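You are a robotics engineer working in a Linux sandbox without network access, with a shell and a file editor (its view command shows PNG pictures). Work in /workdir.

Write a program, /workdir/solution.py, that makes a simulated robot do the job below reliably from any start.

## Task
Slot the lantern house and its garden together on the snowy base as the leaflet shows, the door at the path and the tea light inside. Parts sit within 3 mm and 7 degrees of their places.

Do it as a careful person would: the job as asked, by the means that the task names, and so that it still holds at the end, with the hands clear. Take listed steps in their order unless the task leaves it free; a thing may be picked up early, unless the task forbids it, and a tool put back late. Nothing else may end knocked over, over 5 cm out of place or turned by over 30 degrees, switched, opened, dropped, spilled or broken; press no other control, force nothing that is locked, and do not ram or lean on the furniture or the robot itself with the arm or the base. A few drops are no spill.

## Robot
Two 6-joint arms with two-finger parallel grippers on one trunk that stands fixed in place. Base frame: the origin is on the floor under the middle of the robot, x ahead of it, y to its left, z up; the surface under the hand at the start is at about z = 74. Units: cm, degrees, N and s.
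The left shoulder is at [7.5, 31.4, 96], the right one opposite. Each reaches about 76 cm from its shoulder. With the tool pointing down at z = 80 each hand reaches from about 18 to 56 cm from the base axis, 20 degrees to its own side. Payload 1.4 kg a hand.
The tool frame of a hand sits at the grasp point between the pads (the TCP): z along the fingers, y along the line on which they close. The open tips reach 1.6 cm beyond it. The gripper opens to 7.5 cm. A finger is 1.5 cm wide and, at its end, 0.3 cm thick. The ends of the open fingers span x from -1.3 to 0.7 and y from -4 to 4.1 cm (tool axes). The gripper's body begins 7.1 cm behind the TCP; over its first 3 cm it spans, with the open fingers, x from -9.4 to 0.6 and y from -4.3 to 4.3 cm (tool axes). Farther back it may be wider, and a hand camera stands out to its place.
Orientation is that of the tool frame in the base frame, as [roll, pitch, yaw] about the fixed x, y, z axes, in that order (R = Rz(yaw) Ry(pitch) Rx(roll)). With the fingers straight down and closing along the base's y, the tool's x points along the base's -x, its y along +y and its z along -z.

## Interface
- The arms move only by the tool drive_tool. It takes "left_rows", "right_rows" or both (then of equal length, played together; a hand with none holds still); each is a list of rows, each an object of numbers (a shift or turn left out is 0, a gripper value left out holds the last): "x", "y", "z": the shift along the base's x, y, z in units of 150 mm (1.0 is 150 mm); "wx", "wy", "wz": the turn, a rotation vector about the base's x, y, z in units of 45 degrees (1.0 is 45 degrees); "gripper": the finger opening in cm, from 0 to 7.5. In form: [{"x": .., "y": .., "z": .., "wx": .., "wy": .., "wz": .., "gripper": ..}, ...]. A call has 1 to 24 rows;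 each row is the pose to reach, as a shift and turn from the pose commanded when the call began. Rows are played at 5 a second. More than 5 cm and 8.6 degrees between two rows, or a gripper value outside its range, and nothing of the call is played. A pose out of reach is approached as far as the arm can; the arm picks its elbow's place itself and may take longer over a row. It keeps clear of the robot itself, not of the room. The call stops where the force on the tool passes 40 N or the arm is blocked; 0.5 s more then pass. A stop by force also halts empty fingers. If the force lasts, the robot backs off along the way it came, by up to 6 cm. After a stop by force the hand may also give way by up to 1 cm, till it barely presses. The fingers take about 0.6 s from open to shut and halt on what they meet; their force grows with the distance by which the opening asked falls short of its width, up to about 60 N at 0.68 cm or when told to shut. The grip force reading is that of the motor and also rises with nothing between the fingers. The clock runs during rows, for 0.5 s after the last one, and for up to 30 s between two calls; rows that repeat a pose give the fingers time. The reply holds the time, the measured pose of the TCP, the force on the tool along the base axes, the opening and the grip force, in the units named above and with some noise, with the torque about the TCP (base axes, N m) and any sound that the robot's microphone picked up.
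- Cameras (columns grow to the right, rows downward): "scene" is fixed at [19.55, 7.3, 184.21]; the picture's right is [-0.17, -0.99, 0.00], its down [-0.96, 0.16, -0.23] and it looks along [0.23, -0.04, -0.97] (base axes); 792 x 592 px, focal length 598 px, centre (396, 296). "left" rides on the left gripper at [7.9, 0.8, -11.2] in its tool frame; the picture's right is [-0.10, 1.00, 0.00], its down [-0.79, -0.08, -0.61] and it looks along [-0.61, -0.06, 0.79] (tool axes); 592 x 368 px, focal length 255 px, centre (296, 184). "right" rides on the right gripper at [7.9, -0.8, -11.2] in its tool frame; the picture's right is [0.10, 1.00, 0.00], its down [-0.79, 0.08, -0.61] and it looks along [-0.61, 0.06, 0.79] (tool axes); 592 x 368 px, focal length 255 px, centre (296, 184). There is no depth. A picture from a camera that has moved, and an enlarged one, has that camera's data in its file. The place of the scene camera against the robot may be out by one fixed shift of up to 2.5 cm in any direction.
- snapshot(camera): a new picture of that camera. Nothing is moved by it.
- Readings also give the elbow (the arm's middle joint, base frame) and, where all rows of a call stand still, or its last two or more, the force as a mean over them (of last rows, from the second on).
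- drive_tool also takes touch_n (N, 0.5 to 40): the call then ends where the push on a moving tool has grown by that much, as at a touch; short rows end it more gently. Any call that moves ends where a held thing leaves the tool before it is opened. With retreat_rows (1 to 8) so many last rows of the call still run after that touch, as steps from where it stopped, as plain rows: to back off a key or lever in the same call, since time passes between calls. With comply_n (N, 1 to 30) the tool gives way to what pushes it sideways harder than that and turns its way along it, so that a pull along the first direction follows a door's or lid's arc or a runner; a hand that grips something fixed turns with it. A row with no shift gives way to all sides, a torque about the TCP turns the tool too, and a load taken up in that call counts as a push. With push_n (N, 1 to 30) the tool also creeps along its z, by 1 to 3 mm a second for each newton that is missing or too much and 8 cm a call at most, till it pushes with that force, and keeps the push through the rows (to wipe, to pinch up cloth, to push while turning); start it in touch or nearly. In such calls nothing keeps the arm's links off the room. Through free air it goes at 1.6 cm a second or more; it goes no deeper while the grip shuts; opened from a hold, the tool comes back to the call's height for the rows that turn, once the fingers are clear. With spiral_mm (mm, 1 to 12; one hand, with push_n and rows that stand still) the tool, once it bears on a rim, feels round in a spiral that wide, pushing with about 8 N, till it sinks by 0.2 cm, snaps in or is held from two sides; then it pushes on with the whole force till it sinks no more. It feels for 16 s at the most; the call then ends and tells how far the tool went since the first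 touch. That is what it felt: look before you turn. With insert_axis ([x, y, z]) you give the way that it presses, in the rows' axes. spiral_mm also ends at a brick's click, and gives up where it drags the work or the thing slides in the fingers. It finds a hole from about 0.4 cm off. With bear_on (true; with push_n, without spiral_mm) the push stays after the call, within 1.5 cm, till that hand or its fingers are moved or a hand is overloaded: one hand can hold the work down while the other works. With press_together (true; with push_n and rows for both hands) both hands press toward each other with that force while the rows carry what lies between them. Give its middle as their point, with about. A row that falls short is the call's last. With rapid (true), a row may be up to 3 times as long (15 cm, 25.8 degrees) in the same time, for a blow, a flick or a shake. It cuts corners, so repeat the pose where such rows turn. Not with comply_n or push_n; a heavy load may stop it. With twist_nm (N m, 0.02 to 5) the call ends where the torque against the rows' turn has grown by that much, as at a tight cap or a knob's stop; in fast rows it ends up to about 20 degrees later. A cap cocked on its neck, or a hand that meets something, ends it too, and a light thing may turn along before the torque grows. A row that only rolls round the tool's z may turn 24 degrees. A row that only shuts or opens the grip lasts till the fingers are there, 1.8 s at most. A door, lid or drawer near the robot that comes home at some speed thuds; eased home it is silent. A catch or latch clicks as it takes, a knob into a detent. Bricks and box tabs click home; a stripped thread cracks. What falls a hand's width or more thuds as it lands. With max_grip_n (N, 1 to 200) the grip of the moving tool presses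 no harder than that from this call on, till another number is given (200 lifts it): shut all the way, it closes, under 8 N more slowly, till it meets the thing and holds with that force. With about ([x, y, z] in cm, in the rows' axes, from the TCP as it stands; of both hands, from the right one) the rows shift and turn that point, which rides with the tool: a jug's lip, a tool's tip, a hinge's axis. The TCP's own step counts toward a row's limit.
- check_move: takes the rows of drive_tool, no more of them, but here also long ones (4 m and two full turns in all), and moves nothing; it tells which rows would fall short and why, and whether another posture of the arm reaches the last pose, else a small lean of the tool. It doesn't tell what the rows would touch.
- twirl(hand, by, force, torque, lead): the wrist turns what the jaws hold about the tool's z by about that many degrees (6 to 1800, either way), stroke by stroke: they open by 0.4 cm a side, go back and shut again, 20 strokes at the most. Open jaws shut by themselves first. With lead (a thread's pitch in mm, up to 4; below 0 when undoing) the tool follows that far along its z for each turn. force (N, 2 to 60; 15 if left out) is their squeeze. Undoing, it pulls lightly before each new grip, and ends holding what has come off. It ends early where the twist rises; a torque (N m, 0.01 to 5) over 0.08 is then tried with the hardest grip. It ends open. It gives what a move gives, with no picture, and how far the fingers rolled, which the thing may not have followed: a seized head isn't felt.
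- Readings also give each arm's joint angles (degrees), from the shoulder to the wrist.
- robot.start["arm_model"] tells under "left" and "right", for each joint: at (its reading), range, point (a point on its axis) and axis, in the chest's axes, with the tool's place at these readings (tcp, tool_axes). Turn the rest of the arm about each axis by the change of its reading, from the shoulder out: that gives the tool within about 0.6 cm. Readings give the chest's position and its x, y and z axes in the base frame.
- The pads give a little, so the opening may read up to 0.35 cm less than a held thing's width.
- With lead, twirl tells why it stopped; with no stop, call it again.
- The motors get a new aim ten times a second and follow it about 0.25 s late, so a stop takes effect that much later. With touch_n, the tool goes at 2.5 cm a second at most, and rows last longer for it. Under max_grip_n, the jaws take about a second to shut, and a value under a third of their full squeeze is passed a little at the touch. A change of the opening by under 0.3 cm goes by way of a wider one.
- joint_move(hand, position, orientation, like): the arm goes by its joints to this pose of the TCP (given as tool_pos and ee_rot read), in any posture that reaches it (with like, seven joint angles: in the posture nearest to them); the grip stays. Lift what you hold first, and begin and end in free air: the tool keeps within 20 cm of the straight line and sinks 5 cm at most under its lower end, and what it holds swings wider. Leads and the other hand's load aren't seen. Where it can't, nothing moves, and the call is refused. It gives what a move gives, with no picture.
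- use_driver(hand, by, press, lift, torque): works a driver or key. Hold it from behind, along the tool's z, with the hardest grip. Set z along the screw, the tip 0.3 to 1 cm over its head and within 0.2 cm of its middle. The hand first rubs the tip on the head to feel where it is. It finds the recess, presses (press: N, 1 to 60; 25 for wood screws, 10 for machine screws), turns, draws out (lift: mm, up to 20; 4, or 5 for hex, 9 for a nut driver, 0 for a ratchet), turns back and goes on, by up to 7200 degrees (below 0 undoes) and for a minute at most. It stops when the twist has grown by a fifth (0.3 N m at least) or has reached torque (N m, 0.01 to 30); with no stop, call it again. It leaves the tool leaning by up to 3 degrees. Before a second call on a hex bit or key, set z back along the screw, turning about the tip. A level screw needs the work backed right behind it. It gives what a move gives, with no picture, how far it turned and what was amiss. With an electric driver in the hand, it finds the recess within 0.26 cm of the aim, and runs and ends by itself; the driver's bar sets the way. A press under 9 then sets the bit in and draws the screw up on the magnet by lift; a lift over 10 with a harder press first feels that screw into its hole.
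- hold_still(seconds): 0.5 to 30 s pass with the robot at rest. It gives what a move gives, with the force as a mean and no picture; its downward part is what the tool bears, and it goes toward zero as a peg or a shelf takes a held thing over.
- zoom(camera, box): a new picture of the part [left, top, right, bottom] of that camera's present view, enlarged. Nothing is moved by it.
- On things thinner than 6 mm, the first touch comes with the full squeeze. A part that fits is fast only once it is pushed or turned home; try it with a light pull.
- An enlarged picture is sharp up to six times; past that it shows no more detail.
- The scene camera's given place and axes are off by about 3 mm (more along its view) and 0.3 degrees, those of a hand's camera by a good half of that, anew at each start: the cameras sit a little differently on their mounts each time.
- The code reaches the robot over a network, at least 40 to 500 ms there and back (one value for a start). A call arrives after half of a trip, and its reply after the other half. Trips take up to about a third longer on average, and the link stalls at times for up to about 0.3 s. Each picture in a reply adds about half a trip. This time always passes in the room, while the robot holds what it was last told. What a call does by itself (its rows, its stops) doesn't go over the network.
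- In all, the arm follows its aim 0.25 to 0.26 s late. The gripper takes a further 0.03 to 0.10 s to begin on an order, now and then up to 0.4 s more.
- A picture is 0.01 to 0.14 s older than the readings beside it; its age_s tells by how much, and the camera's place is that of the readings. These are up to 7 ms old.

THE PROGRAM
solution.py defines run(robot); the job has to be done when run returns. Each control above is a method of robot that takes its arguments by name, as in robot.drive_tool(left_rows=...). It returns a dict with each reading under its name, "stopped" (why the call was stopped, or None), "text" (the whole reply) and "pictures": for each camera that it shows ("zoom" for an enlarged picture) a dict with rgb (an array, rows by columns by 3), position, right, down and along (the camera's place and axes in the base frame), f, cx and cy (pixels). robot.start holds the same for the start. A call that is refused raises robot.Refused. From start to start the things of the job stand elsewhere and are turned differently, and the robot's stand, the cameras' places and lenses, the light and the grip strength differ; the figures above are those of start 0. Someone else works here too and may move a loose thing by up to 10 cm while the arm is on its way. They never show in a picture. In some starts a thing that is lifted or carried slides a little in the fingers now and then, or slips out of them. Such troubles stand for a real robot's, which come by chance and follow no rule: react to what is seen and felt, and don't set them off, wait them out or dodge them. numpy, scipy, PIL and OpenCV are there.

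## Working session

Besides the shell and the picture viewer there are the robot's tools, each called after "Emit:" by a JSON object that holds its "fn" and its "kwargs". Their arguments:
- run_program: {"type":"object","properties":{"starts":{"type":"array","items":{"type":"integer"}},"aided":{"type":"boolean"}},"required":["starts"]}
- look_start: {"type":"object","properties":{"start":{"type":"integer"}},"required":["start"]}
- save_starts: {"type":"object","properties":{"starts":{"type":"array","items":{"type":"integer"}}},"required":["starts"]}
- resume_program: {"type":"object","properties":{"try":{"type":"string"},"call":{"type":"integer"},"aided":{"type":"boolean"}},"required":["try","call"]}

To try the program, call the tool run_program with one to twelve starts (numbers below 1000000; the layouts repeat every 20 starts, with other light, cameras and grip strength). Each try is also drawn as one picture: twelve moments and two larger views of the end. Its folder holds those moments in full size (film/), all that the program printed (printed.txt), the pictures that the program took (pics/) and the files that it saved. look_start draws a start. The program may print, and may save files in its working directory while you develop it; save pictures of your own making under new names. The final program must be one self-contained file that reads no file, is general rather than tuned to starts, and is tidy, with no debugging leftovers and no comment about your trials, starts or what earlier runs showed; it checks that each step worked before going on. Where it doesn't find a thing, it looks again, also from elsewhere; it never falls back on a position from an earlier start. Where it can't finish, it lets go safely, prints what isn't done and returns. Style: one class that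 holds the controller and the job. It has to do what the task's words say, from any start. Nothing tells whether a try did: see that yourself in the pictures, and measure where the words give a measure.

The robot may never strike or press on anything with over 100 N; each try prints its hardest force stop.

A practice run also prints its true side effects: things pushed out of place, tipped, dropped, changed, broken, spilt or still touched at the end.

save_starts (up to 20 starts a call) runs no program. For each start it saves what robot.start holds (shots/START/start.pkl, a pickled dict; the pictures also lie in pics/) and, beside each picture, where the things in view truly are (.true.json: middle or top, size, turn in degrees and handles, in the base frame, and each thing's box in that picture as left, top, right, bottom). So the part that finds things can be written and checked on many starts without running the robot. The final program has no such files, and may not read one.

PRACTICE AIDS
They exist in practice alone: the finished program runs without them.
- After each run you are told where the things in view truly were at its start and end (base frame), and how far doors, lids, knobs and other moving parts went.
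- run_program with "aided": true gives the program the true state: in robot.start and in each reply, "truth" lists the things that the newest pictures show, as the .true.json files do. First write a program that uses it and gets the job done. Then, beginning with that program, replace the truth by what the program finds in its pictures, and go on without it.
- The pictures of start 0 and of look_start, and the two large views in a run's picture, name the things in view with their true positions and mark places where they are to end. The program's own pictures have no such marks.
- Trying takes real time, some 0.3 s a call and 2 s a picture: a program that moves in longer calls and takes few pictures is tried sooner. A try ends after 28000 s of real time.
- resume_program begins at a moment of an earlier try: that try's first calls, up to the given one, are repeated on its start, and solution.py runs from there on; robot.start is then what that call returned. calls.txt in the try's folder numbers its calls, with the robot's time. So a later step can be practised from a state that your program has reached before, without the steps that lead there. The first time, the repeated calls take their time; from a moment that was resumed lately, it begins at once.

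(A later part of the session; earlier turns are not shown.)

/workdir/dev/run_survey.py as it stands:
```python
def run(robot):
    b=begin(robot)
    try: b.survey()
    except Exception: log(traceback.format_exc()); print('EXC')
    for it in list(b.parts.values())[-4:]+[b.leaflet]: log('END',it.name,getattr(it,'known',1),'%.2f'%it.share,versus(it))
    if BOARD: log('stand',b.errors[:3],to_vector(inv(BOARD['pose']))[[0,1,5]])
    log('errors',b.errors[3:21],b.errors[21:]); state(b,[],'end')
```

```bash
cd /workdir; ls; ls src dev runs | head -100; wc -l src/*.py dev/hooks.py dev/run_survey.py; cat dev/make.sh
```

```text
dev
mont.py
pics
runs
shots
show_truth.py
solution.py
src
src_old
start0
dev:
__pycache__
base0.py
col.py
err7.py
err7b.py
fing.py
fing2.py
fing3.py
hooks.py
make.sh
outl.py
outl2.py
ov.py
pv.py
reg7.py
reg_007_start15.pkl
reg_007_start22.pkl
reg_007_start44.pkl
reg_007_start7.pkl
run_survey.py
step7.py
tall.py
tall2.py
tri.py
troof.py
tune.py
vis.py

runs:
002_start0
003_start16
004_start16
005_start16
006_start16
007_start15
007_start22
007_start44
007_start7

src:
a_geometry.py
b_models.py
c_vision.py
d_job.py
e_control.py
  145 src/a_geometry.py
  249 src/b_models.py
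  359 src/c_vision.py
   85 src/d_job.py
  320 src/e_control.py
   79 dev/hooks.py
    7 dev/run_survey.py
 1244 total
#!/bin/bash
cd /workdir; cat src/a_geometry.py src/b_models.py src/c_vision.py src/d_job.py src/e_control.py $(ls src/f_*.py 2>/dev/null) dev/hooks.py $1 > solution.py; python3 -m pyflakes solution.py 2>/dev/null | head; python3 -c "import ast;ast.parse(open('solution.py').read())"
```

```bash
cd /workdir; cat src/a_geometry.py src/b_models.py
```

```text
"""Builds the lantern house on its snowy base, step by step as the leaflet shows.

Every part has a solid model. The models are fitted to the edges in the pictures, which gives the
places of the parts and the true place of each hand; each grasp and insertion is aimed by that.
Units: cm and degrees. Poses are 4 x 4 matrices.
"""
from types import SimpleNamespace as Record

import cv2
import numpy as np
from scipy import ndimage
from scipy.spatial import ConvexHull
from scipy.spatial.transform import Rotation

# ---------------------------------------------------------------------------------------- poses

norm = np.linalg.norm


def inv(pose):
    back = np.swapaxes(pose, -1, -2).copy()
    back[..., :3, 3] = -np.einsum('...ij,...j->...i', back[..., :3, :3], pose[..., :3, 3])
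    back[..., 3, :3] = 0
    return back


def shift(x=0.0, y=0.0, z=0.0):
    pose = np.zeros(np.broadcast(x, y, z).shape + (4, 4)) + np.eye(4)
    pose[..., 0, 3], pose[..., 1, 3], pose[..., 2, 3] = x, y, z
    return pose


def turn(axis, degrees):
    i, j = {'x': (1, 2), 'y': (2, 0), 'z': (0, 1)}[axis]
    cos, sin = np.cos(np.radians(degrees)), np.sin(np.radians(degrees))
    pose = np.zeros(np.shape(degrees) + (4, 4)) + np.eye(4)
    pose[..., i, i], pose[..., i, j], pose[..., j, i], pose[..., j, j] = cos, -sin, sin, cos
    return pose


def planar(x, y, z, yaw):
    return shift(x, y, z) @ turn('z', yaw)


def raised(pose, height):
    return shift(z=height) @ pose


def from_vector(vector):
    """The pose of a shift and a rotation vector."""
    vector = np.asarray(vector, float)
    pose = shift(vector[..., 0], vector[..., 1], vector[..., 2])
    pose[..., :3, :3] = Rotation.from_rotvec(vector[..., 3:], degrees=True).as_matrix()
    return pose


def to_vector(pose):
    rotation = Rotation.from_matrix(pose[..., :3, :3]).as_rotvec(degrees=True)
    return np.concatenate([pose[..., :3, 3], rotation], -1)


def apply(pose, points):
    return np.asarray(points, float) @ np.swapaxes(pose[..., :3, :3], -1, -2) + pose[..., None, :3, 3]


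def yaw_of(pose):
    return np.degrees(np.arctan2(pose[..., 1, 0], pose[..., 0, 0]))


def tilt_of(pose):
    return np.degrees(np.arccos(np.clip(pose[..., 2, 2], -1, 1)))


def wrap(degrees):
    return (degrees + 180) % 360 - 180


def apart(a, b):
    """Distance and angle between two poses."""
    vector = to_vector(inv(a) @ b)
    return norm(vector[..., :3], axis=-1), norm(vector[..., 3:], axis=-1)


def between(start, goal, shares):
    """Poses at these shares of the straight way."""
    vector = to_vector(inv(start) @ goal)
    return start @ from_vector(np.outer(shares, vector))


def row_shares(start, goal, step, degrees):
    distance, angle = apart(start, goal)
    count = int(max(1, np.ceil(distance / step), np.ceil(angle / degrees)))
    return np.arange(1, count + 1) / count


# ------------------------------------------------------------------------------------- the arms

SIDE = {'left': 1, 'right': -1}
SHOULDER_X, SHOULDER_Y, SHOULDER_Z, SHOULDER_OUT = 6.0, 30.0, 96.0, 2.0
UPPER_ARM, FOREARM, WRIST, STRAIGHT_ELBOW = 26.4, 25.225, 7.4, 13.78
WRIST_TO_TCP = shift(4.4, 0, 16.63)
FINGERTIP = 1.6
FINGERS_DOWN = turn('y', 180)
JOINT_LOW = np.array([-100, -40, 21, -60, 25, -118])
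JOINT_HIGH = np.array([100, 110, 160, 88, 155, 118])


def forward(hand, joints):
    """Tool pose for joint angles (any leading shape)."""
    side = SIDE[hand]
    swing, shoulder, elbow, pitch, lean, roll = np.moveaxis(np.asarray(joints, float), -1, 0)
    return (shift(SHOULDER_X, side * SHOULDER_Y, SHOULDER_Z) @ turn('z', -side * swing) @ shift(SHOULDER_OUT)
            @ turn('y', shoulder) @ shift(z=UPPER_ARM) @ turn('y', elbow - STRAIGHT_ELBOW) @ shift(z=FOREARM)
            @ turn('y', pitch + STRAIGHT_ELBOW - 180) @ shift(z=-WRIST) @ turn('x', side * (lean - 90))
            @ turn('z', side * roll) @ FINGERS_DOWN @ WRIST_TO_TCP)


def inverse(hand, pose):
    """Joint angles for tool poses; the elbow comes out straight where the arm is too short."""
    side = SIDE[hand]
    wrist = pose @ inv(WRIST_TO_TCP) @ FINGERS_DOWN
    x, y, z = np.moveaxis(wrist[..., :3, 3] - [SHOULDER_X, side * SHOULDER_Y, SHOULDER_Z], -1, 0)
    swing = np.degrees(np.arctan2(y, x))
    local = turn('z', -swing) @ wrist
    out = np.arctan2(-local[..., 0, 2], local[..., 2, 2])
    lean = np.degrees(np.arcsin(np.clip(-local[..., 1, 2], -1, 1)))
    roll = np.degrees(np.arctan2(local[..., 1, 0], local[..., 1, 1]))
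    reach, rise = np.hypot(x, y) - SHOULDER_OUT - WRIST * np.sin(out), z + WRIST * np.cos(out)
    cos = (reach ** 2 + rise ** 2 - UPPER_ARM ** 2 - FOREARM ** 2) / (2 * UPPER_ARM * FOREARM)
    bend = np.arccos(np.clip(cos, -1, 1))
    shoulder = 90 - np.degrees(np.arctan2(rise, reach)
                               + np.arctan2(FOREARM * np.sin(bend), UPPER_ARM + FOREARM * np.cos(bend)))
    elbow = STRAIGHT_ELBOW + np.degrees(bend)
    return np.stack([-side * swing, shoulder, elbow, 180 - np.degrees(out) - shoulder - elbow,
                     90 + side * lean, side * roll], -1)


def joint_margin(joints):
    return np.minimum(joints - JOINT_LOW, JOINT_HIGH - joints).min(-1)


def hand_pose(x, y, z, heading=0.0, tilt=0.0):
    """A tool pose whose camera looks along the heading, with the fingers tilted that way."""
    return planar(x, y, z, heading) @ turn('y', -tilt) @ FINGERS_DOWN


# ----------------------------------------------------------------------------- models of things

# The world's origin is the middle of the board's top, with y along its length, to the robot's left.
BOARD_OVER_FLOOR, TABLE_Z, BOARD_HALF, BASE_HEIGHT, PLY = 74.9, -0.9, (14.95, 30.95), 2.2, 0.3
OAK, TEAL, GRID, WHITE = (207, 180, 142), (50, 97, 97), (85, 130, 128), (235, 229, 220)
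SLOT, STONE, CREAM, WOOD = (70, 55, 40), (175, 165, 150), (232, 216, 170), (205, 168, 120)
RED, GREEN, BEIGE, BROWN = (155, 56, 48), (54, 90, 52), (190, 176, 142), (130, 90, 70)
TAN, BLACK, FLAME = (145, 106, 72), (50, 50, 50), (240, 160, 50)


def solid(points, colour, rim=None, decal=False):
    """A convex piece; the faces that don't look along y have the rim's colour."""
    points = np.asarray(points, float)
    hull = ConvexHull(points)
    _, first, face = np.unique(hull.equations.round(4) + 0.0, axis=0, return_index=True, return_inverse=True)
    planes, face = hull.equations[first], face.ravel()
    edges = [np.delete(hull.simplices[i], k) for i, row in enumerate(hull.neighbors)
             for k, j in enumerate(row) if i < j and face[i] != face[j]]
    colours = np.where(abs(planes[:, 1:2]) > 0.99, colour, rim or colour)
    return Record(points=points[hull.vertices], planes=planes, edges=points[np.array(edges)],
                  colours=colours, decal=decal)


def prism(outline, axis, low, high, colour, rim=None, decal=False):
    points = [np.insert(np.asarray(outline, float), axis, level, axis=1) for level in (low, high)]
    return solid(np.vstack(points), colour, rim, decal)


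def rectangle(left, right, low, high):
    return [(left, low), (right, low), (right, high), (left, high)]


def ellipse(x, y, rx, ry, count=16):
    angles = (np.arange(count) + 0.5) * 2 * np.pi / count
    grow = 2 / (1 + np.cos(np.pi / count))
    return np.c_[x + grow * rx * np.cos(angles), y + grow * ry * np.sin(angles)]


def mirrored(outline):
    return [(-x, z) for x, z in outline]


def symmetric(outline):
    return list(outline) + mirrored(outline)


def ply(outline, colour, rim=WOOD):
    return prism(outline, 1, -PLY / 2, PLY / 2, colour, rim)


def ply_pair(outline, colour):
    return [ply(outline, colour), ply(mirrored(outline), colour)]


def tab(half, colour, rim=WOOD):
    return ply(symmetric([(half - 0.2, 0), (half, 0.25), (half, 1)]), colour, rim)


def printed(outline, colour):
    """A mark on both faces of a plate."""
    return prism(outline, 1, -PLY / 2 - 0.005, PLY / 2 + 0.005, colour, decal=True)


def paint(outline, colour):
    return prism(outline, 2, -0.01, 0.003, colour, decal=True)


def shape(solids, spacing=0.6):
    """Pieces put together, with points along their edges for clearance checks."""
    edges = np.vstack([s.edges for s in solids])
    bodies = [s for s in solids if not s.decal]
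    skin = np.vstack([np.linspace(a, b, int(norm(b - a) / spacing) + 2) for s in bodies for a, b in s.edges])
    skin = skin[np.unique(np.floor(skin / (spacing / 2)), axis=0, return_index=True)[1]]

    def packed(pieces):
        return np.vstack([s.planes for s in pieces]), np.cumsum([0] + [len(s.planes) for s in pieces[:-1]])

    corners = np.vstack([s.points for s in solids])
    return Record(edges=edges, drawn=packed(solids), body=packed(bodies), skin=skin,
                  colours=np.vstack([s.colours for s in solids]), low=corners.min(0), high=corners.max(0),
                  corners=corners[ConvexHull(corners).vertices])


def wall_shape(door):
    if door:
        marks = [np.vstack([ellipse(0, 4, 0.87, 0.87), rectangle(-0.87, 0.87, 1.13, 4)])]
        marks += [rectangle(x - 0.845, x + 0.845, 3.43, 5.37) for x in (-2.1, 2.1)]
    else:
        marks = [rectangle(x - 0.845, x + 0.845, 3, 4.94) for x in (-1.9, 0, 1.9)]
    return shape([tab(2.4, RED), ply(rectangle(-4.8, 4.8, 1, 3.75), RED),
                  ply(symmetric([(3.42, 3.75), (3.42, 6.2), (3.22, 6.6)]), RED)]
                 + ply_pair([(3.78, 3.75), (4.8, 3.75), (4.8, 6.6), (3.98, 6.6), (3.78, 6.2)], RED)
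                 + [printed(mark, WHITE) for mark in marks])


def gable_shape():
    return shape([ply(symmetric([(4, 2.8), (4, 5.2), (0, 9.2)]), BEIGE),
                  ply(symmetric([(2.42, 0), (2.62, 0.4), (2.62, 2.8)]), BEIGE)]
                 + ply_pair([(3.18, 0), (4, 0), (4, 2.8), (2.98, 2.8), (2.98, 0.4)], BEIGE)
                 + [printed(rectangle(-0.82, 0.82, 2, 3.9), RED)])


def tabbed_tree_shape():
    return shape([tab(1.2, GREEN), ply(symmetric([(2.4, 1), (2.4, 1.3), (1.4, 3.4)]), GREEN),
                  ply(symmetric([(1.9, 3.4), (1.5, 4.35)]), GREEN)]
                 + ply_pair([(0.18, 4.35), (1.5, 4.35), (0.97, 5.6), (0.18, 5.6)], GREEN)
                 + ply_pair([(0.18, 5.6), (1.4, 5.6), (0.67, 7.8), (0.38, 7.8), (0.18, 7.4)], GREEN))


def pointed_tree_shape():
    return shape(ply_pair([(0.38, 0), (2.4, 0), (2.4, 0.3), (1.4, 2.4), (0.18, 2.4), (0.18, 0.4)], GREEN)
                 + ply_pair([(0.18, 2.4), (1.9, 2.4), (1.48, 3.4), (0.18, 3.4)], GREEN)
                 + [ply(symmetric([(1.48, 3.4), (0.97, 4.6)]), GREEN), ply(symmetric([(1.4, 4.6), (0.67, 6.8)]), GREEN),
                    ply(symmetric([(0.67, 6.8), (0, 8.2)]), WHITE)])


def fence_shape():
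    picket = np.array(symmetric([(0.34, 1), (0.34, 3.45), (0, 3.9)]))
    return shape([tab(2.2, TAN), ply(rectangle(-3.34, 3.34, 1, 1.35), TAN), ply(rectangle(-3.34, 3.34, 2.6, 3), TAN)]
                 + [ply(picket + (x, 0), TAN) for x in np.linspace(-3, 3, 6)])


def snowman_shape():
    return shape([tab(0.9, WHITE), ply(ellipse(0, 2.05, 1.5, 1.5, 20), WHITE), ply(ellipse(0, 4.15, 1.05, 1.05), WHITE),
                  ply(rectangle(-0.95, 0.95, 5, 5.25), BLACK), ply(rectangle(-0.6, 0.6, 5.25, 6.4), BLACK),
                  printed(symmetric([(0.75, 3.15), (0.7, 3.52)]), RED)])


def light_shape():
    flame = [(x, y, z) for x, y in ellipse(0, 0, 0.36, 0.36, 8) for z in (2.3, 2.65)] + [(0, 0, 3.45), (0, 0, 1.6)]
    return shape([prism(ellipse(0, 0, 1.8, 1.8, 24), 2, 0, 1.6, WHITE), solid(flame, FLAME)])


ROOF_INSIDE, ROOF_RIDGE, CHIMNEY_X = 4.6, 5.0, 2.0


def roof_shape():
    """Its origin lies on the table when it stands on its eaves; x runs along the ridge."""
    solids = []
    for s in (1, -1):
        def snow(corners, s=s):
            points = [(np.clip(x, -4.7, 4.7), s * y, ROOF_RIDGE - y + rise) for x, y in corners for rise in (-0.01, 0.005)]
            return solid(points, WHITE, decal=True)

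        solids.append(prism([(0, ROOF_INSIDE), (0, ROOF_RIDGE), (s * 4.72, 0.28), (s * 4.52, 0.08)], 0, -4.7, 4.7, BROWN))
        solids.append(snow(rectangle(-4.7, 4.7, 0, 1.49)))
        solids += [snow(np.array(symmetric([(0.68, 1.49), (0.12, 2.22)])) + (x, 0)) for x in np.linspace(-4.7, 4.7, 7)]
        solids += [prism([(0, ROOF_INSIDE), (s * 2.18, 2.42), (s * 1.7, 1.94), (0, 3.64)], 0, x - 0.12, x + 0.12, WHITE)
                   for x in (-4.12, 4.12)]
    for x, radius in [(x, 0.51) for x in np.linspace(-3.64, 0.44, 5)] + [(3.73, 0.67)]:
        top = [(x + radius * np.cos(a), 6.85 - radius + radius * np.sin(a)) for a in np.linspace(0, np.pi, 6)]
        solids.append(ply([(x - radius, 4.8), (x + radius, 4.8)] + top, WHITE, WHITE))
    return shape(solids)


def chimney_shape():
    legs = [prism([(s * 1.2, 0), (s * 1.2, 3.7), (0, 3.7), (0, 1.2)], 0, -1, 1, RED) for s in (1, -1)]
    return shape(legs + [prism(rectangle(-1.1, 1.1, -1.3, 1.3), 2, 3.7, 4, WHITE)])


RING_Y = 2.5
SLOTS = {'door wall': (0, -0.3, 4.88), 'window wall': (0, 5.3, 4.88), 'left': (-8.3, 3.5, 2.48),
         'right': (8.3, -1.2, 2.48), 'snowman': (3, -5.6, 1.88), 'fence': (-5.2, -5.8, 4.48)}


def base_shape():
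    """Its origin lies in the middle of its top; the path leads toward -y."""
    outer, inner = ellipse(0, RING_Y, 2.15, 2.15, 20), ellipse(0, RING_Y, 1.88, 1.88, 20)
    stones = [(0, -1.7), (-0.4, -3.1), (0.1, -4.5), (-0.3, -5.9), (0.1, -7.2)]
    return shape([prism(rectangle(-11, 11, -8, 8), 2, -BASE_HEIGHT, 0, WHITE)]
                 + [paint(rectangle(x - size / 2, x + size / 2, y - 0.32, y + 0.32), SLOT) for x, y, size in SLOTS.values()]
                 + [paint(ellipse(x, y, 0.64, 0.47, 10), STONE) for x, y in stones]
                 + [prism([outer[i - 1], outer[i], inner[i], inner[i - 1]], 2, 0, 0.5, CREAM) for i in range(20)], 1.0)


# Where each flat part stands on the board (x, y, yaw), and the length of its rack.
RACKS = {'door wall': (-12, 21.5, -90, 4.8), 'window wall': (-6.5, 21.5, -90, 4.8),
         'first gable': (-9, -16.5, 0, 4.0), 'second gable': (-9, -21.7, 0, 4.0),
         'first tabbed half': (-1, 17.5, -90, 2.4), 'second tabbed half': (-1, 26, -90, 2.4),
         'first pointed half': (-2.5, -27.2, 0, 4.4), 'second pointed half': (-11, -27.2, 0, 4.4),
         'snowman': (5, 17, -90, 1.8), 'fence': (5, 25.5, -90, 4.4)}


def board_shape():
    x, y = BOARD_HALF
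    solids = [prism(rectangle(-x, x, -y, y), 2, low, high, colour)
              for low, high, colour in ((-0.1, 0, TEAL), (TABLE_Z, -0.1, TAN))]
    solids += [paint(rectangle(x - 0.05, x + 0.05, -30, 30), GRID) for x in range(-10, 11, 5)]
    solids += [paint(rectangle(-14, 14, y - 0.05, y + 0.05), GRID) for y in range(-25, 26, 5)]
    for x, y, yaw, length in RACKS.values():
        for s in (1, -1):
            outline = [(u, s * v, 0) for u, v in rectangle(-length / 2, length / 2, 0.2, 0.68)]
            solids.append(prism(apply(planar(x, y, 0, yaw), outline)[:, :2], 2, 0, 0.8, WOOD))
    return shape(solids, 5.0)


def leaflet_shape():
    """Its origin lies in the middle of its foot; it leans toward +x."""
    return shape([prism([(0, 0.2), (18.9, 26.5), (19.2, 26.3), (0.3, 0)], 1, -21, 21, WHITE)], 3.0)


def finger_shape(side):
    """In the tool's axes, with the pad's tip at y = 0."""
    levels = [(1.6, -0.58, 0, 0.24), (1.45, -0.73, 0.02, 0.31), (-1.05, -3.17, 0.13, 0.76), (-4.0, -5.38, 0.23, 2.0),
              (-6.3, -9.0, 0.3, 2.4)]
    rings = [[(x, side * y, z) for x in (0.6, back) for y in (inner, outer)] for z, back, inner, outer in levels]
    return shape([solid(a + b, BLACK) for a, b in zip(rings, rings[1:])])


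def hand_shape():
    """The gripper's body, the wrist, and the camera on its bracket, in the tool's axes."""
    return shape([prism(rectangle(-9.5, 0.7, -4.4, 4.4), 2, -10.1, -6.6, BLACK),
                  prism(ellipse(-4.4, 0, 3.2, 3.2, 8), 2, -16, -10.1, BLACK),
                  prism(ellipse(-4.4, 0, 4.6, 4.6, 8), 2, -24, -16, BLACK),
                  prism(rectangle(-1.5, 9, -1.5, 1.5), 2, -15.5, -12.8, BLACK),
                  prism(rectangle(6.2, 10.2, -2.5, 2.5), 2, -14, -10, BLACK)], 1.5)


def trunk_shape():
    """The robot's cross-beam and column, with room to spare."""
    return shape([prism(rectangle(-5, 18, -46, 46), 2, 70, 88, BLACK)]
                 + [prism(ellipse(SHOULDER_X, s * SHOULDER_Y, 8, 8, 8), 2, 88, 104, BLACK) for s in (1, -1)], 4.0)


def ground(points):
    return np.where((abs(points[..., :2]) < BOARD_HALF).all(-1), 0, TABLE_Z)


def distance_to(model, points, limit=3.0):
    """The least distance of each set of points from a shape; above the limit it is only a lower bound."""
    distance = np.maximum(model.low - points, points - model.high).max(-1)
    near = distance < limit
    if near.any():
        planes, starts = model.body
        beyond = planes[:, :3].astype(np.float32) @ points[near].T.astype(np.float32) + planes[:, 3:].astype(np.float32)
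        distance[near] = np.maximum(distance[near], np.maximum.reduceat(beyond, starts).min(0))
    return distance.min(-1)


def clearance(model, poses, other, other_pose):
    """The gap between a shape at each of the poses and another shape, up to 3 cm."""
    relative, gap = inv(other_pose) @ poses, np.full(len(poses), 3.0)
    corners = apply(relative, model.corners)
    near = np.flatnonzero(np.maximum(other.low - corners.max(1), corners.min(1) - other.high).max(1) < 3)
    for some in np.array_split(near, len(near) // 50 + 1) if len(near) else ():
        gap[some] = np.minimum(distance_to(other, apply(relative[some], model.skin)),
                               distance_to(model, apply(inv(relative[some]), other.skin)))
    return np.minimum(gap, 3.0)
```

```bash
cd /workdir; cat src/c_vision.py src/d_job.py
```

```text
# --------------------------------------------------------------------------------------- vision

OPPONENT = np.array([[0.2, 0.2, 0.2], [1, -1, 0], [-0.35, -0.35, 0.7]], np.float32).T


def thing(name, model=None, pose=None, parent=None):
    """A frame in the world, with or without a shape. Its pose counts from its parent."""
    pose = np.eye(4) if pose is None else pose
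    return Record(name=name, shape=model, pose=pose, parent=parent, share=0.0, amount=0.0)


def world(item):
    return item.pose if item.parent is None else world(item.parent) @ item.pose


def rides_on(item, carrier):
    return item is carrier or (item.parent is not None and rides_on(item.parent, carrier))


def camera_pose(picture):
    pose = shift(*picture['position'])
    axes = np.array([picture['right'], picture['down'], picture['along']], float).T
    pose[:3, :3] = Rotation.from_matrix(axes).as_matrix()
    return pose


def make_view(picture, camera):
    rgb = np.asarray(picture['rgb'], np.float32)
    return Record(camera=camera, f=picture['f'], centre=np.array([picture['cx'], picture['cy']], float), rgb=rgb,
                  size=np.array(rgb.shape[1::-1]), image=cv2.GaussianBlur(rgb @ OPPONENT, (0, 0), 0.7), slopes={})


def to_pixels(view, points):
    """Points in the camera's axes as pixels."""
    return view.centre + view.f * points[..., :2] / np.maximum(points[..., 2:], 0.5)


def project(view, points):
    return to_pixels(view, apply(inv(world(view.camera)), points))


def rays(view, pixels):
    """Directions in the camera's axes, of depth 1."""
    return np.concatenate([(pixels - view.centre) / view.f, np.ones(pixels.shape[:-1] + (1,))], -1)


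def on_level(view, pixels, z):
    """Where the pixels' rays meet a horizontal plane."""
    pose = world(view.camera)
    directions = rays(view, np.asarray(pixels, float)) @ pose[:3, :3].T
    return pose[:3, 3] + directions * (z - pose[2, 3]) / np.minimum(directions[..., 2:], -1e-3)


def cast(view, things, pixels):
    """Depth, thing and shaded colour that the model shows at these pixels."""
    directions, camera = rays(view, pixels), world(view.camera)
    depth, owner = np.full(len(pixels), np.inf), np.full(len(pixels), -1)
    colour = np.tile(np.array(OAK, float), (len(pixels), 1))
    for index, item in enumerate(things):
        pose = world(item)
        local = inv(pose) @ camera
        origin, ways = local[:3, 3], directions @ local[:3, :3].T + 1e-9
        box = (np.stack([item.shape.low, item.shape.high])[:, None] - origin) / ways
        near = np.flatnonzero(np.maximum(box.min(0).max(1), 0) <= np.minimum(box.max(0).min(1), depth))
        if not len(near):
            continue
        planes, starts = item.shape.drawn
        slope = (planes[:, :3] @ ways[near].T).astype(np.float32)
        reach = -(planes[:, :3] @ origin + planes[:, 3])[:, None].astype(np.float32) / np.where(slope == 0, 1e-9, slope)
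        entry = np.where(slope < 0, reach, -np.inf)
        enter = np.maximum.reduceat(entry, starts)
        leave = np.minimum.reduceat(np.where(slope < 0, np.inf, reach), starts)
        enter = np.where((enter < leave) & (enter > 0.5), enter, np.inf)
        piece, first = enter.argmin(0), enter.min(0)
        hit = first < depth[near]
        of_piece = np.repeat(np.arange(len(starts)), np.diff(np.r_[starts, len(planes)]))
        face = np.where(of_piece[:, None] == piece[hit], entry[:, hit], -np.inf).argmax(0)
        shade = 0.7 + 0.3 * (planes[face, :3] @ pose[2, :3])
        depth[near[hit]], owner[near[hit]] = first[hit], index
        colour[near[hit]] = item.shape.colours[face] * shade[:, None]
    return depth, owner, colour


def edge_samples(view, things, wanted, spacing=7.0):
    """Points on the wanted things' visible edges, with the change of colour to expect across them."""
    camera, found = inv(world(view.camera)), []
    for index, item in enumerate(things):
        if not any(item is w for w in wanted):
            continue
        pose = camera @ world(item)
        ends = item.shape.edges
        pieces = np.ceil(norm(ends[:, 1] - ends[:, 0], axis=1) / 3).astype(int)
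        edge = np.repeat(np.arange(len(ends)), pieces)
        rank = np.arange(len(edge)) - np.repeat(np.cumsum(pieces) - pieces, pieces)
        span = (ends[edge, 1] - ends[edge, 0]) / pieces[edge, None]
        start = ends[edge, 0] + span * rank[:, None]
        a, b = apply(pose, start), apply(pose, start + span)
        line = to_pixels(view, b) - to_pixels(view, a)
        length = norm(line, axis=1)
        count = np.where((np.minimum(a[:, 2], b[:, 2]) > 3) & (length > 2.5), np.ceil(length / spacing), 0).astype(int)
        edge = np.repeat(np.arange(len(start)), count)
        along = (np.arange(len(edge)) - np.repeat(np.cumsum(count) - count, count) + 0.5) / count[edge]
        points = start[edge] + span[edge] * along[:, None]
        seen = apply(pose, points)
        pixels = to_pixels(view, seen)
        keep = ((pixels > 3) & (pixels < view.size - 3)).all(1)
        normal = line[edge, ::-1] * (1, -1) / length[edge, None]
        weight = np.minimum(length[edge] / count[edge] / spacing, 1)
        found.append(np.c_[np.full(len(edge), index), points, pixels, normal, seen[:, 2], weight][keep])
    rows = np.vstack(found) if found else np.zeros((0, 10))
    cell = np.c_[rows[:, 0], np.floor(rows[:, 4:6] / 1.5), np.round(abs(rows[:, 6]) * 4), np.floor(rows[:, 8] * 2)]
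    rows = rows[np.unique(cell, axis=0, return_index=True)[1]]
    rows = rows[cast(view, things, rows[:, 4:6])[0] > rows[:, 8] - 0.06]
    beside = rows[:, 4:6] + np.array([-1.3, -0.4, 0.4, 1.3])[:, None, None] * rows[:, 6:8]
    depth, owner, colour = (a.reshape((4, len(rows)) + a.shape[1:]) for a in cast(view, things, beside.reshape(-1, 2)))
    contrast = (colour[2] + colour[3] - colour[0] - colour[1]) / 2 @ OPPONENT
    masked = ((owner != rows[:, 0]) & (depth < rows[:, 8] - 0.5)).any(0)
    keep = (norm(contrast, axis=1) > 9) & (owner == rows[:, 0]).any(0) & ~masked
    rows = rows[keep]
    return Record(owner=rows[:, 0].astype(int), points=rows[:, 1:4], pixels=rows[:, 4:6], normal=rows[:, 6:8],
                  depth=rows[:, 8], weight=rows[:, 9], contrast=contrast[keep])


def sample_image(image, pixels):
    flat = (pixels.reshape(-1, pixels.shape[-2], 2) - 0.5).astype(np.float32)
    values = cv2.remap(image, flat[..., 0], flat[..., 1], cv2.INTER_LINEAR, borderMode=cv2.BORDER_REPLICATE)
    return values.reshape(pixels.shape[:-1] + (-1,))


def likeness(change, contrast):
    """From 0 to 1: how well a change of colour across an edge agrees with the expected one."""
    size = norm(contrast, axis=-1)
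    along = np.maximum((change * contrast).sum(-1) / size, 0)
    return along / (along + 0.25 * size + 3) * (along / (norm(change, axis=-1) + 1e-3)) ** 2


def edge_peaks(view, samples, reach):
    """The likeliest edges across each sample: their offsets in pixels and their merits."""
    steps = np.arange(-reach - 2, reach + 3.0)
    line = samples.pixels[:, None] + steps[:, None] * samples.normal[:, None]
    tangent = samples.normal[:, None, ::-1] * (1, -1)
    profile = sum(sample_image(view.image, line + k * tangent) for k in (-1.5, 0, 1.5)) / 3
    change = (profile[:, 2:] - profile[:, :-2]) * 1.5
    strength = (change * samples.contrast[:, None]).sum(-1)
    before, here, after = strength[:, :-2], strength[:, 1:-1], strength[:, 2:]
    merit = likeness(change[:, 1:-1], samples.contrast[:, None]) * ((here >= before) & (here > after))
    offset = steps[2:-2] + np.clip(0.5 * (before - after) / np.minimum(before - 2 * here + after, -1e-6), -0.5, 0.5)
    best = np.argsort(-merit, axis=1)[:, :4]
    return np.take_along_axis(offset, best, 1), np.take_along_axis(merit, best, 1)


def placed(things, samples):
    poses = np.array([world(item) for item in things])[samples.owner]
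    return np.einsum('nij,nj->ni', poses[:, :3, :3], samples.points) + poses[:, :3, 3]


def carried(view, things, samples, item):
    """For each sample: 1 if it moves with the frame, -1 if the camera does, 0 if both or neither."""
    riders = np.array([rides_on(other, item) for other in things], float)
    return riders[samples.owner] - rides_on(view.camera, item)


def freedom(item, spread, pivot=None):
    """How far a frame may be off: standard deviations of its shift and turn, in the pivot's axes."""
    pivot = np.eye(4) if pivot is None else inv(world(item)) @ pivot
    return Record(item=item, pivot=pivot, spread=np.maximum(spread, 1e-3), expected=item.pose @ pivot)


def nudge(free, step):
    free.item.pose = free.item.pose @ free.pivot @ from_vector(step) @ inv(free.pivot)


def linearised(view, things, samples, freedoms):
    """How far each sample has moved across its edge, and the derivative by the frames' poses."""
    points, camera = placed(things, samples), world(view.camera)
    seen = apply(inv(camera), points)
    moved = ((to_pixels(view, seen) - samples.pixels) * samples.normal).sum(1)
    pull = np.c_[samples.normal, -(samples.normal * seen[:, :2]).sum(1) / seen[:, 2]] * (view.f / seen[:, 2:])
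    columns = []
    for free in freedoms:
        pose = world(free.item) @ free.pivot
        way = pull @ camera[:3, :3].T @ pose[:3, :3]
        lever = np.radians(np.cross(apply(inv(pose), points), way))
        columns.append(np.c_[way, lever] * carried(view, things, samples, free.item)[:, None])
    return moved, np.hstack(columns)


def refine(views, things, wanted, freedoms, reaches=(10, 4)):
    """Fits the free frames to the edges. Notes on each wanted thing the amount of its edges in view and the
    share that agree. Returns the covariance of the frames."""
    stiffness = 1 / np.concatenate([free.spread for free in freedoms]) ** 2
    for reach in reaches:
        sets = [(view, edge_samples(view, things, wanted)) for view in views]
        sets = [(view, samples, *edge_peaks(view, samples, reach)) for view, samples in sets if len(samples.owner)]
        for width in np.r_[np.geomspace(reach * 0.6, 1.0, 7), 1.0]:
            normal = np.diag(stiffness)
            gradient = -stiffness * np.concatenate([to_vector(inv(free.expected) @ free.item.pose @ free.pivot)
                                                    for free in freedoms])
            agree, total = np.zeros(len(things)), np.zeros(len(things))
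            for view, samples, offsets, merits in sets:
                moved, jacobian = linearised(view, things, samples, freedoms)
                noise = np.hypot(0.7, 0.012 * view.f / samples.depth)
                loose = np.sqrt(jacobian ** 2 @ (1 / stiffness))
                scale = np.hypot(noise, np.minimum(width, 2 * loose))[:, None]
                miss = offsets - moved[:, None]
                votes = merits ** 2 / (1 + (miss / scale) ** 2 / 2) ** 2
                best = votes.argmax(1)[:, None]
                miss, vote, merit = (np.take_along_axis(a, best, 1)[:, 0] for a in (miss, votes, merits))
                weight = vote * samples.weight / noise ** 2
                normal = normal + jacobian.T @ (jacobian * weight[:, None])
                gradient += jacobian.T @ (weight * miss)
                good = (merit > 0.25) & (abs(miss) < 1 + noise)
                agree += np.bincount(samples.owner, samples.weight * good, len(things))
                total += np.bincount(samples.owner, samples.weight, len(things))
            for free, change in zip(freedoms, np.linalg.solve(normal, gradient).reshape(-1, 6)):
                nudge(free, change)
    for item, good, amount in zip(things, agree, total):
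        if any(item is other for other in wanted):
            item.share, item.amount = good / max(amount, 1e-6), amount
    return np.linalg.inv(normal)


def slopes(view, blur):
    if blur not in view.slopes:
        smooth = cv2.GaussianBlur(view.image, (0, 0), blur)
        view.slopes[blur] = [np.ascontiguousarray(g * 2.5 * blur, np.float32) for g in np.gradient(smooth, axis=(1, 0))]
    return view.slopes[blur]


def search(view, things, wanted, free, count=500):
    """Moves one frame, within its freedom, to where the edges agree best. Returns their mean likeness."""
    samples = edge_samples(view, things, wanted)
    sign = carried(view, things, samples, free.item)
    random = np.random.default_rng(0)
    chosen = random.permutation(np.flatnonzero(sign))
    chosen = chosen[np.argsort(-samples.weight[chosen] * random.uniform(0.2, 1, len(chosen)))[:240]]
    if len(chosen) < 6:
        return 0.0
    pose, spread = world(free.item) @ free.pivot, free.spread
    points, to_camera = apply(inv(pose), placed(things, samples)[chosen]), inv(world(view.camera)) @ pose
    normal, contrast = samples.normal[chosen].astype(np.float32), samples.contrast[chosen].astype(np.float32)
    jacobian = linearised(view, things, samples, [free])[1][chosen] * spread
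    stretch, axes = np.linalg.eigh(jacobian.T @ jacobian / len(chosen))
    stretch = np.sqrt(np.maximum(stretch, 1e-9))
    width, best = stretch.max(), np.zeros((1, 6))
    while True:
        steps = random.normal(size=(count, 6)) * np.minimum(1, width / stretch) @ axes.T
        steps[:len(best)] = 0
        tries = best[np.arange(count) % len(best)] + steps
        moves = from_vector(tries * spread)
        pixels = to_pixels(view, apply(to_camera @ (moves if sign[chosen[0]] > 0 else inv(moves)), points))
        across, down = slopes(view, 2.0 ** int(np.clip(np.log2(width / 2), 0, 3)))
        change = sample_image(across, pixels) * normal[:, :1] + sample_image(down, pixels) * normal[:, 1:]
        inside = ((pixels > 0) & (pixels < view.size)).all(-1)
        merit = np.where(inside, likeness(change, contrast), 0.12).mean(1) - 0.002 * (tries ** 2).sum(1)
        best = tries[np.argsort(-merit)[:12]]
        if width < 2.5:
            nudge(free, best[0] * spread)
            return merit.max()
        width /= 1.8



def colour_angle(a, b):
    cos = (a * np.asarray(b, float)).sum(-1) / (norm(a, axis=-1) * norm(b, axis=-1) + 1e-6)
    return np.arccos(np.clip(cos, -1, 1))


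def balanced_colours(view):
    """Every other pixel with its colour, balanced so that the board has its usual one."""
    rgb = cv2.resize(view.rgb, None, fx=0.5, fy=0.5, interpolation=cv2.INTER_AREA)
    pixels = np.indices(rgb.shape[:2])[::-1].reshape(2, -1).T * 2 + 1.0
    rgb = rgb.reshape(-1, 3)
    board = colour_angle(rgb, TEAL) < 0.12
    return pixels, rgb * (TEAL / np.median(rgb[board], 0) if board.sum() > 200 else 1)


def spot_map(points, weights, cell=0.5, half=110):
    """Sums the weights on a level grid; returns it with the coordinate of each row and column."""
    edges = np.arange(-half, half + cell, cell)
    grid = np.histogram2d(points[:, 0], points[:, 1], (edges, edges), weights=weights)[0]
    return grid.astype(np.float32), edges[:-1] + cell / 2


def board_sighting(view):
    """Roughly where the board lies in this view: the place that covers most of its colour and least table."""
    pixels, rgb = balanced_colours(view)
    points = on_level(view, pixels, 0)
    area = norm(points - world(view.camera)[:3, 3], axis=1).clip(0, 70) ** 3
    votes = area * (1.0 * (colour_angle(rgb, TEAL) < 0.1) - (colour_angle(rgb, OAK) < 0.06)) * (rgb.sum(1) > 120)
    trials = []
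    for yaw in range(-30, 31, 2):
        grid, axis = spot_map(apply(turn('z', -yaw), points), votes)
        cover = ndimage.uniform_filter(grid, [int(4 * half) for half in BOARD_HALF], mode='constant')
        row, column = np.mean(np.nonzero(cover >= cover.max() - 0.002 * abs(cover.max())), 1).round().astype(int)
        trials.append((cover.max(), turn('z', yaw) @ shift(axis[row], axis[column])))
    return max(trials, key=lambda trial: trial[0])[1]


def sightings(view, things, item, blind, on_table):
    """The likeliest spots of the item: patches of its colour that the known things don't account for."""
    pixels, rgb = balanced_colours(view)
    own = colour_angle(rgb, item.colour)
    candidate = (own < 0.11) & (rgb.sum(1) > 0.3 * sum(item.colour))
    pixels, rgb, own = pixels[candidate], rgb[candidate], own[candidate]
    _, owner, expected = cast(view, things, pixels)
    hidden = np.isin(owner, [i for i, other in enumerate(things) if any(other is b for b in blind)])
    size = item.shape.high - item.shape.low
    points = on_level(view, pixels, min(size[1:]) / 2)
    points = points[(own + 0.02 < colour_angle(rgb, expected)) & ~hidden & on_table(points)]
    grid, axis = spot_map(points, (2 * norm(points - world(view.camera)[:3, 3], axis=1) / view.f) ** 2)
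    width = max(size) / 1.5
    smooth = cv2.GaussianBlur(grid, (0, 0), width) * 2 * np.pi * width ** 2
    peaks = np.argwhere((smooth == ndimage.maximum_filter(smooth, 7)) & (smooth > 0.03 * max(size) ** 2))
    return axis[peaks[np.argsort(-smooth[tuple(peaks.T)])[:3]]]


def middle(item):
    return apply(world(item), [(item.shape.low + item.shape.high) / 2])[0]


def lying(item, spot, yaw, rest):
    """The item's pose when it rests with its middle over the spot."""
    centre = apply(rest, [(item.shape.low + item.shape.high) / 2])[0]
    return planar(*spot, ground(np.asarray(spot)), yaw) @ shift(-centre[0], -centre[1]) @ rest


def upright_freedom(item, slide, rise, rock, spin):
    return freedom(item, [slide, slide, rise, rock, rock, spin], shift(*middle(item)))


def evidence(item):
    return item.amount * (2 * item.share - 1)


def recognise(views, things, item, spot):
    """Tries the item at the spot in all its rests and turns, and leaves it in the pose that fits best."""
    slide = 0.25 + 0.1 * max(item.shape.high - item.shape.low)
    trials = []
    for rest in item.rests:
        for yaw in item.turns:
            item.pose = lying(item, spot, yaw, rest)
            merit = search(views[-1], things, [item], upright_freedom(item, slide, 0.2, item.rock, 10), 200)
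            trials.append((merit, item.pose))
    fits = []
    for _, item.pose in sorted(trials, key=lambda trial: -trial[0])[:5]:
        search(views[-1], things, [item], upright_freedom(item, slide / 3, 0.2, item.rock, 4), 300)
        refine(views, things, [item], [upright_freedom(item, 0.5, 0.3, item.rock, 5)], (6, 4))
        fits.append((evidence(item), item.pose, item.share, item.amount))
    _, item.pose, item.share, item.amount = max(fits, key=lambda fit: fit[0])


def zoom_box(view, points, most=4.0):
    """The part of the picture, in its own proportions, that holds the points."""
    pixels = project(view, points).clip(0, view.size)
    size = view.size * np.clip(((pixels.max(0) - pixels.min(0) + 16) / view.size).max(), 1 / most, 0.6)
    corner = np.clip((pixels.max(0) + pixels.min(0) - size) / 2, 0, view.size - size)
    return [int(value) for value in (*corner, *(corner + size))]

# -------------------------------------------------------------------------------------- the job

def grasps(*families):
    """Tool poses in a part's axes. A family is (fingertip spots with a cost each, headings, tilts, width, slack)."""
    rows = [(x, y, z, heading, tilt, width, slack, cost + (tilt / 30) ** 2 * (1 if tilt > 0 else 3))
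            for spots, headings, tilts, width, slack in families
            for x, y, z, cost in spots for heading in headings for tilt in tilts]
    x, y, z, heading, tilt, width, slack, cost = np.array(rows).T
    return Record(poses=hand_pose(x, y, z, heading, tilt) @ shift(z=-FINGERTIP), width=width,
                  opening=width + slack, cost=cost)


TILTS = (-10, 0, 10, 20, 30, 40)
ALONG, ACROSS, ALL_ROUND = (0, 180), (90, -90), range(0, 360, 15)


def plate_grasps(z, *offsets):
    spots = [(0, 0, z, 0)] + [(side * x, 0, z, 0.5 * x) for x in offsets for side in (1, -1)]
    return grasps((spots, ALONG, TILTS, PLY, 1.4))


def part(name, model, holds, colour, rests, rock=3.0, turns=range(0, 360, 30), pose=None):
    """A thing to be fitted. It can lie in each of the rests, turned any way, and rocked by about so many degrees."""
    item = thing(name, model, pose)
    item.grasps, item.colour, item.rests, item.rock, item.turns = holds, colour, rests, rock, turns
    item.known = pose is not None
    return item


def make_parts():
    flat = [shift(z=PLY / 2) @ turn('x', 90)]
    kinds = {'door wall': (wall_shape(True), plate_grasps(4.6, 1.5), RED),
             'window wall': (wall_shape(False), plate_grasps(4.6, 1.5), RED),
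             'gable': (gable_shape(), plate_grasps(7.0), BEIGE),
             'tabbed half': (tabbed_tree_shape(), plate_grasps(5.7), GREEN),
             'pointed half': (pointed_tree_shape(), plate_grasps(6.0), GREEN),
             'snowman': (snowman_shape(), plate_grasps(4.3), WHITE),
             'fence': (fence_shape(), plate_grasps(2.2, 1.2), TAN)}
    parts = [part(name, *kind, flat, pose=planar(x, y, 0, yaw))
             for name, (x, y, yaw, _) in RACKS.items() for key, kind in kinds.items() if name.endswith(key)]
    ring = [([(0, RING_Y, 0.1 + 0.6 * np.sin(np.radians(tilt)), 0)], ALL_ROUND, [tilt], 4.3, 2.0) for tilt in TILTS[1:]]
    light = [([(0, 0, 0.7 + 0.5 * np.sin(np.radians(tilt)), 0)], ALL_ROUND, [tilt], 3.6, 2.2) for tilt in TILTS[1:]]
    crest = [(-0.3, 0, 5.4, 0), (-1.7, 0, 5.4, 0.5), (-3.2, 0, 5.4, 1.5), (3.7, 0, 5.4, 3)]
    return parts + [
        part('base', base_shape(), grasps(*ring), WHITE, [shift(z=BASE_HEIGHT)], 0.01),
        part('roof', roof_shape(), grasps((crest, ALONG, TILTS, PLY, 1.8),
                                          ([(-1.6, 0, 5.6, 3)], ACROSS, TILTS, 5.1, 1.6),
                                          ([(3.73, 0, 5.6, 4)], ACROSS, TILTS, 1.34, 1.4)), BROWN, [np.eye(4)], 4),
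        part('chimney', chimney_shape(), chimney_grasps(), RED,
             [np.eye(4), shift(z=1.25) @ turn('x', 88.5), shift(z=1.05) @ turn('y', 88.5)]),
        part('tea light', light_shape(), grasps(*light), WHITE, [np.eye(4)], 10, [0])]


def chimney_grasps():
    """From the cap's end, and slanting from either side for one that lies."""
    upright = [([(0, 0, 2.3, 0)], ALONG, TILTS, 2.6, 1.8), ([(0, 0, 2.3, 0.5)], ACROSS, TILTS, 2.2, 1.8)]
    slanting = [([(0, 0, 2.4, 0)], headings, (-45, 45, 55, 65, 90, 110), width, 1.8)
                for headings, width in ((ALONG, 2.6), (ACROSS, 2.2))]
    return grasps(*upright, *slanting)


def step(name, seat, turns, entry, supports=(), on='base'):
    """A part's seat, the turns that leave it the same, and the height over it at which the joint begins."""
    return Record(name=name, seats=seat @ turn('z', np.array(turns)), entry=entry, supports=supports, on=on)


def slot(name):
    return shift(*SLOTS[name][:2], -1)


WALLS, GABLES = ('door wall', 'window wall'), ('first gable', 'second gable')
STEPS = [step('tea light', shift(y=RING_Y), ALL_ROUND, 0.5),
         step('door wall', slot('door wall'), ALONG, 1.0),
         step('window wall', slot('window wall'), ALONG, 1.0),
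         step('first gable', shift(-3.6, RING_Y), ACROSS, 5.6, WALLS),
         step('second gable', shift(3.6, RING_Y), ACROSS, 5.6, WALLS),
         step('roof', shift(0, RING_Y, 9.2 - ROOF_INSIDE), [0], 1.5, GABLES),
         step('chimney', shift(CHIMNEY_X, 0, ROOF_RIDGE - 1.2), ALONG, 2.0, on='roof'),
         step('first tabbed half', slot('left'), ALONG, 1.0),
         step('second tabbed half', slot('right'), ALONG, 1.0),
         step('first pointed half', raised(slot('left'), 1), ACROSS, 6.8, ['first tabbed half']),
         step('second pointed half', raised(slot('right'), 1), ACROSS, 6.8, ['second tabbed half']),
         step('snowman', slot('snowman'), [0], 1.0),
         step('fence', slot('fence'), ALONG, 1.0)]
```

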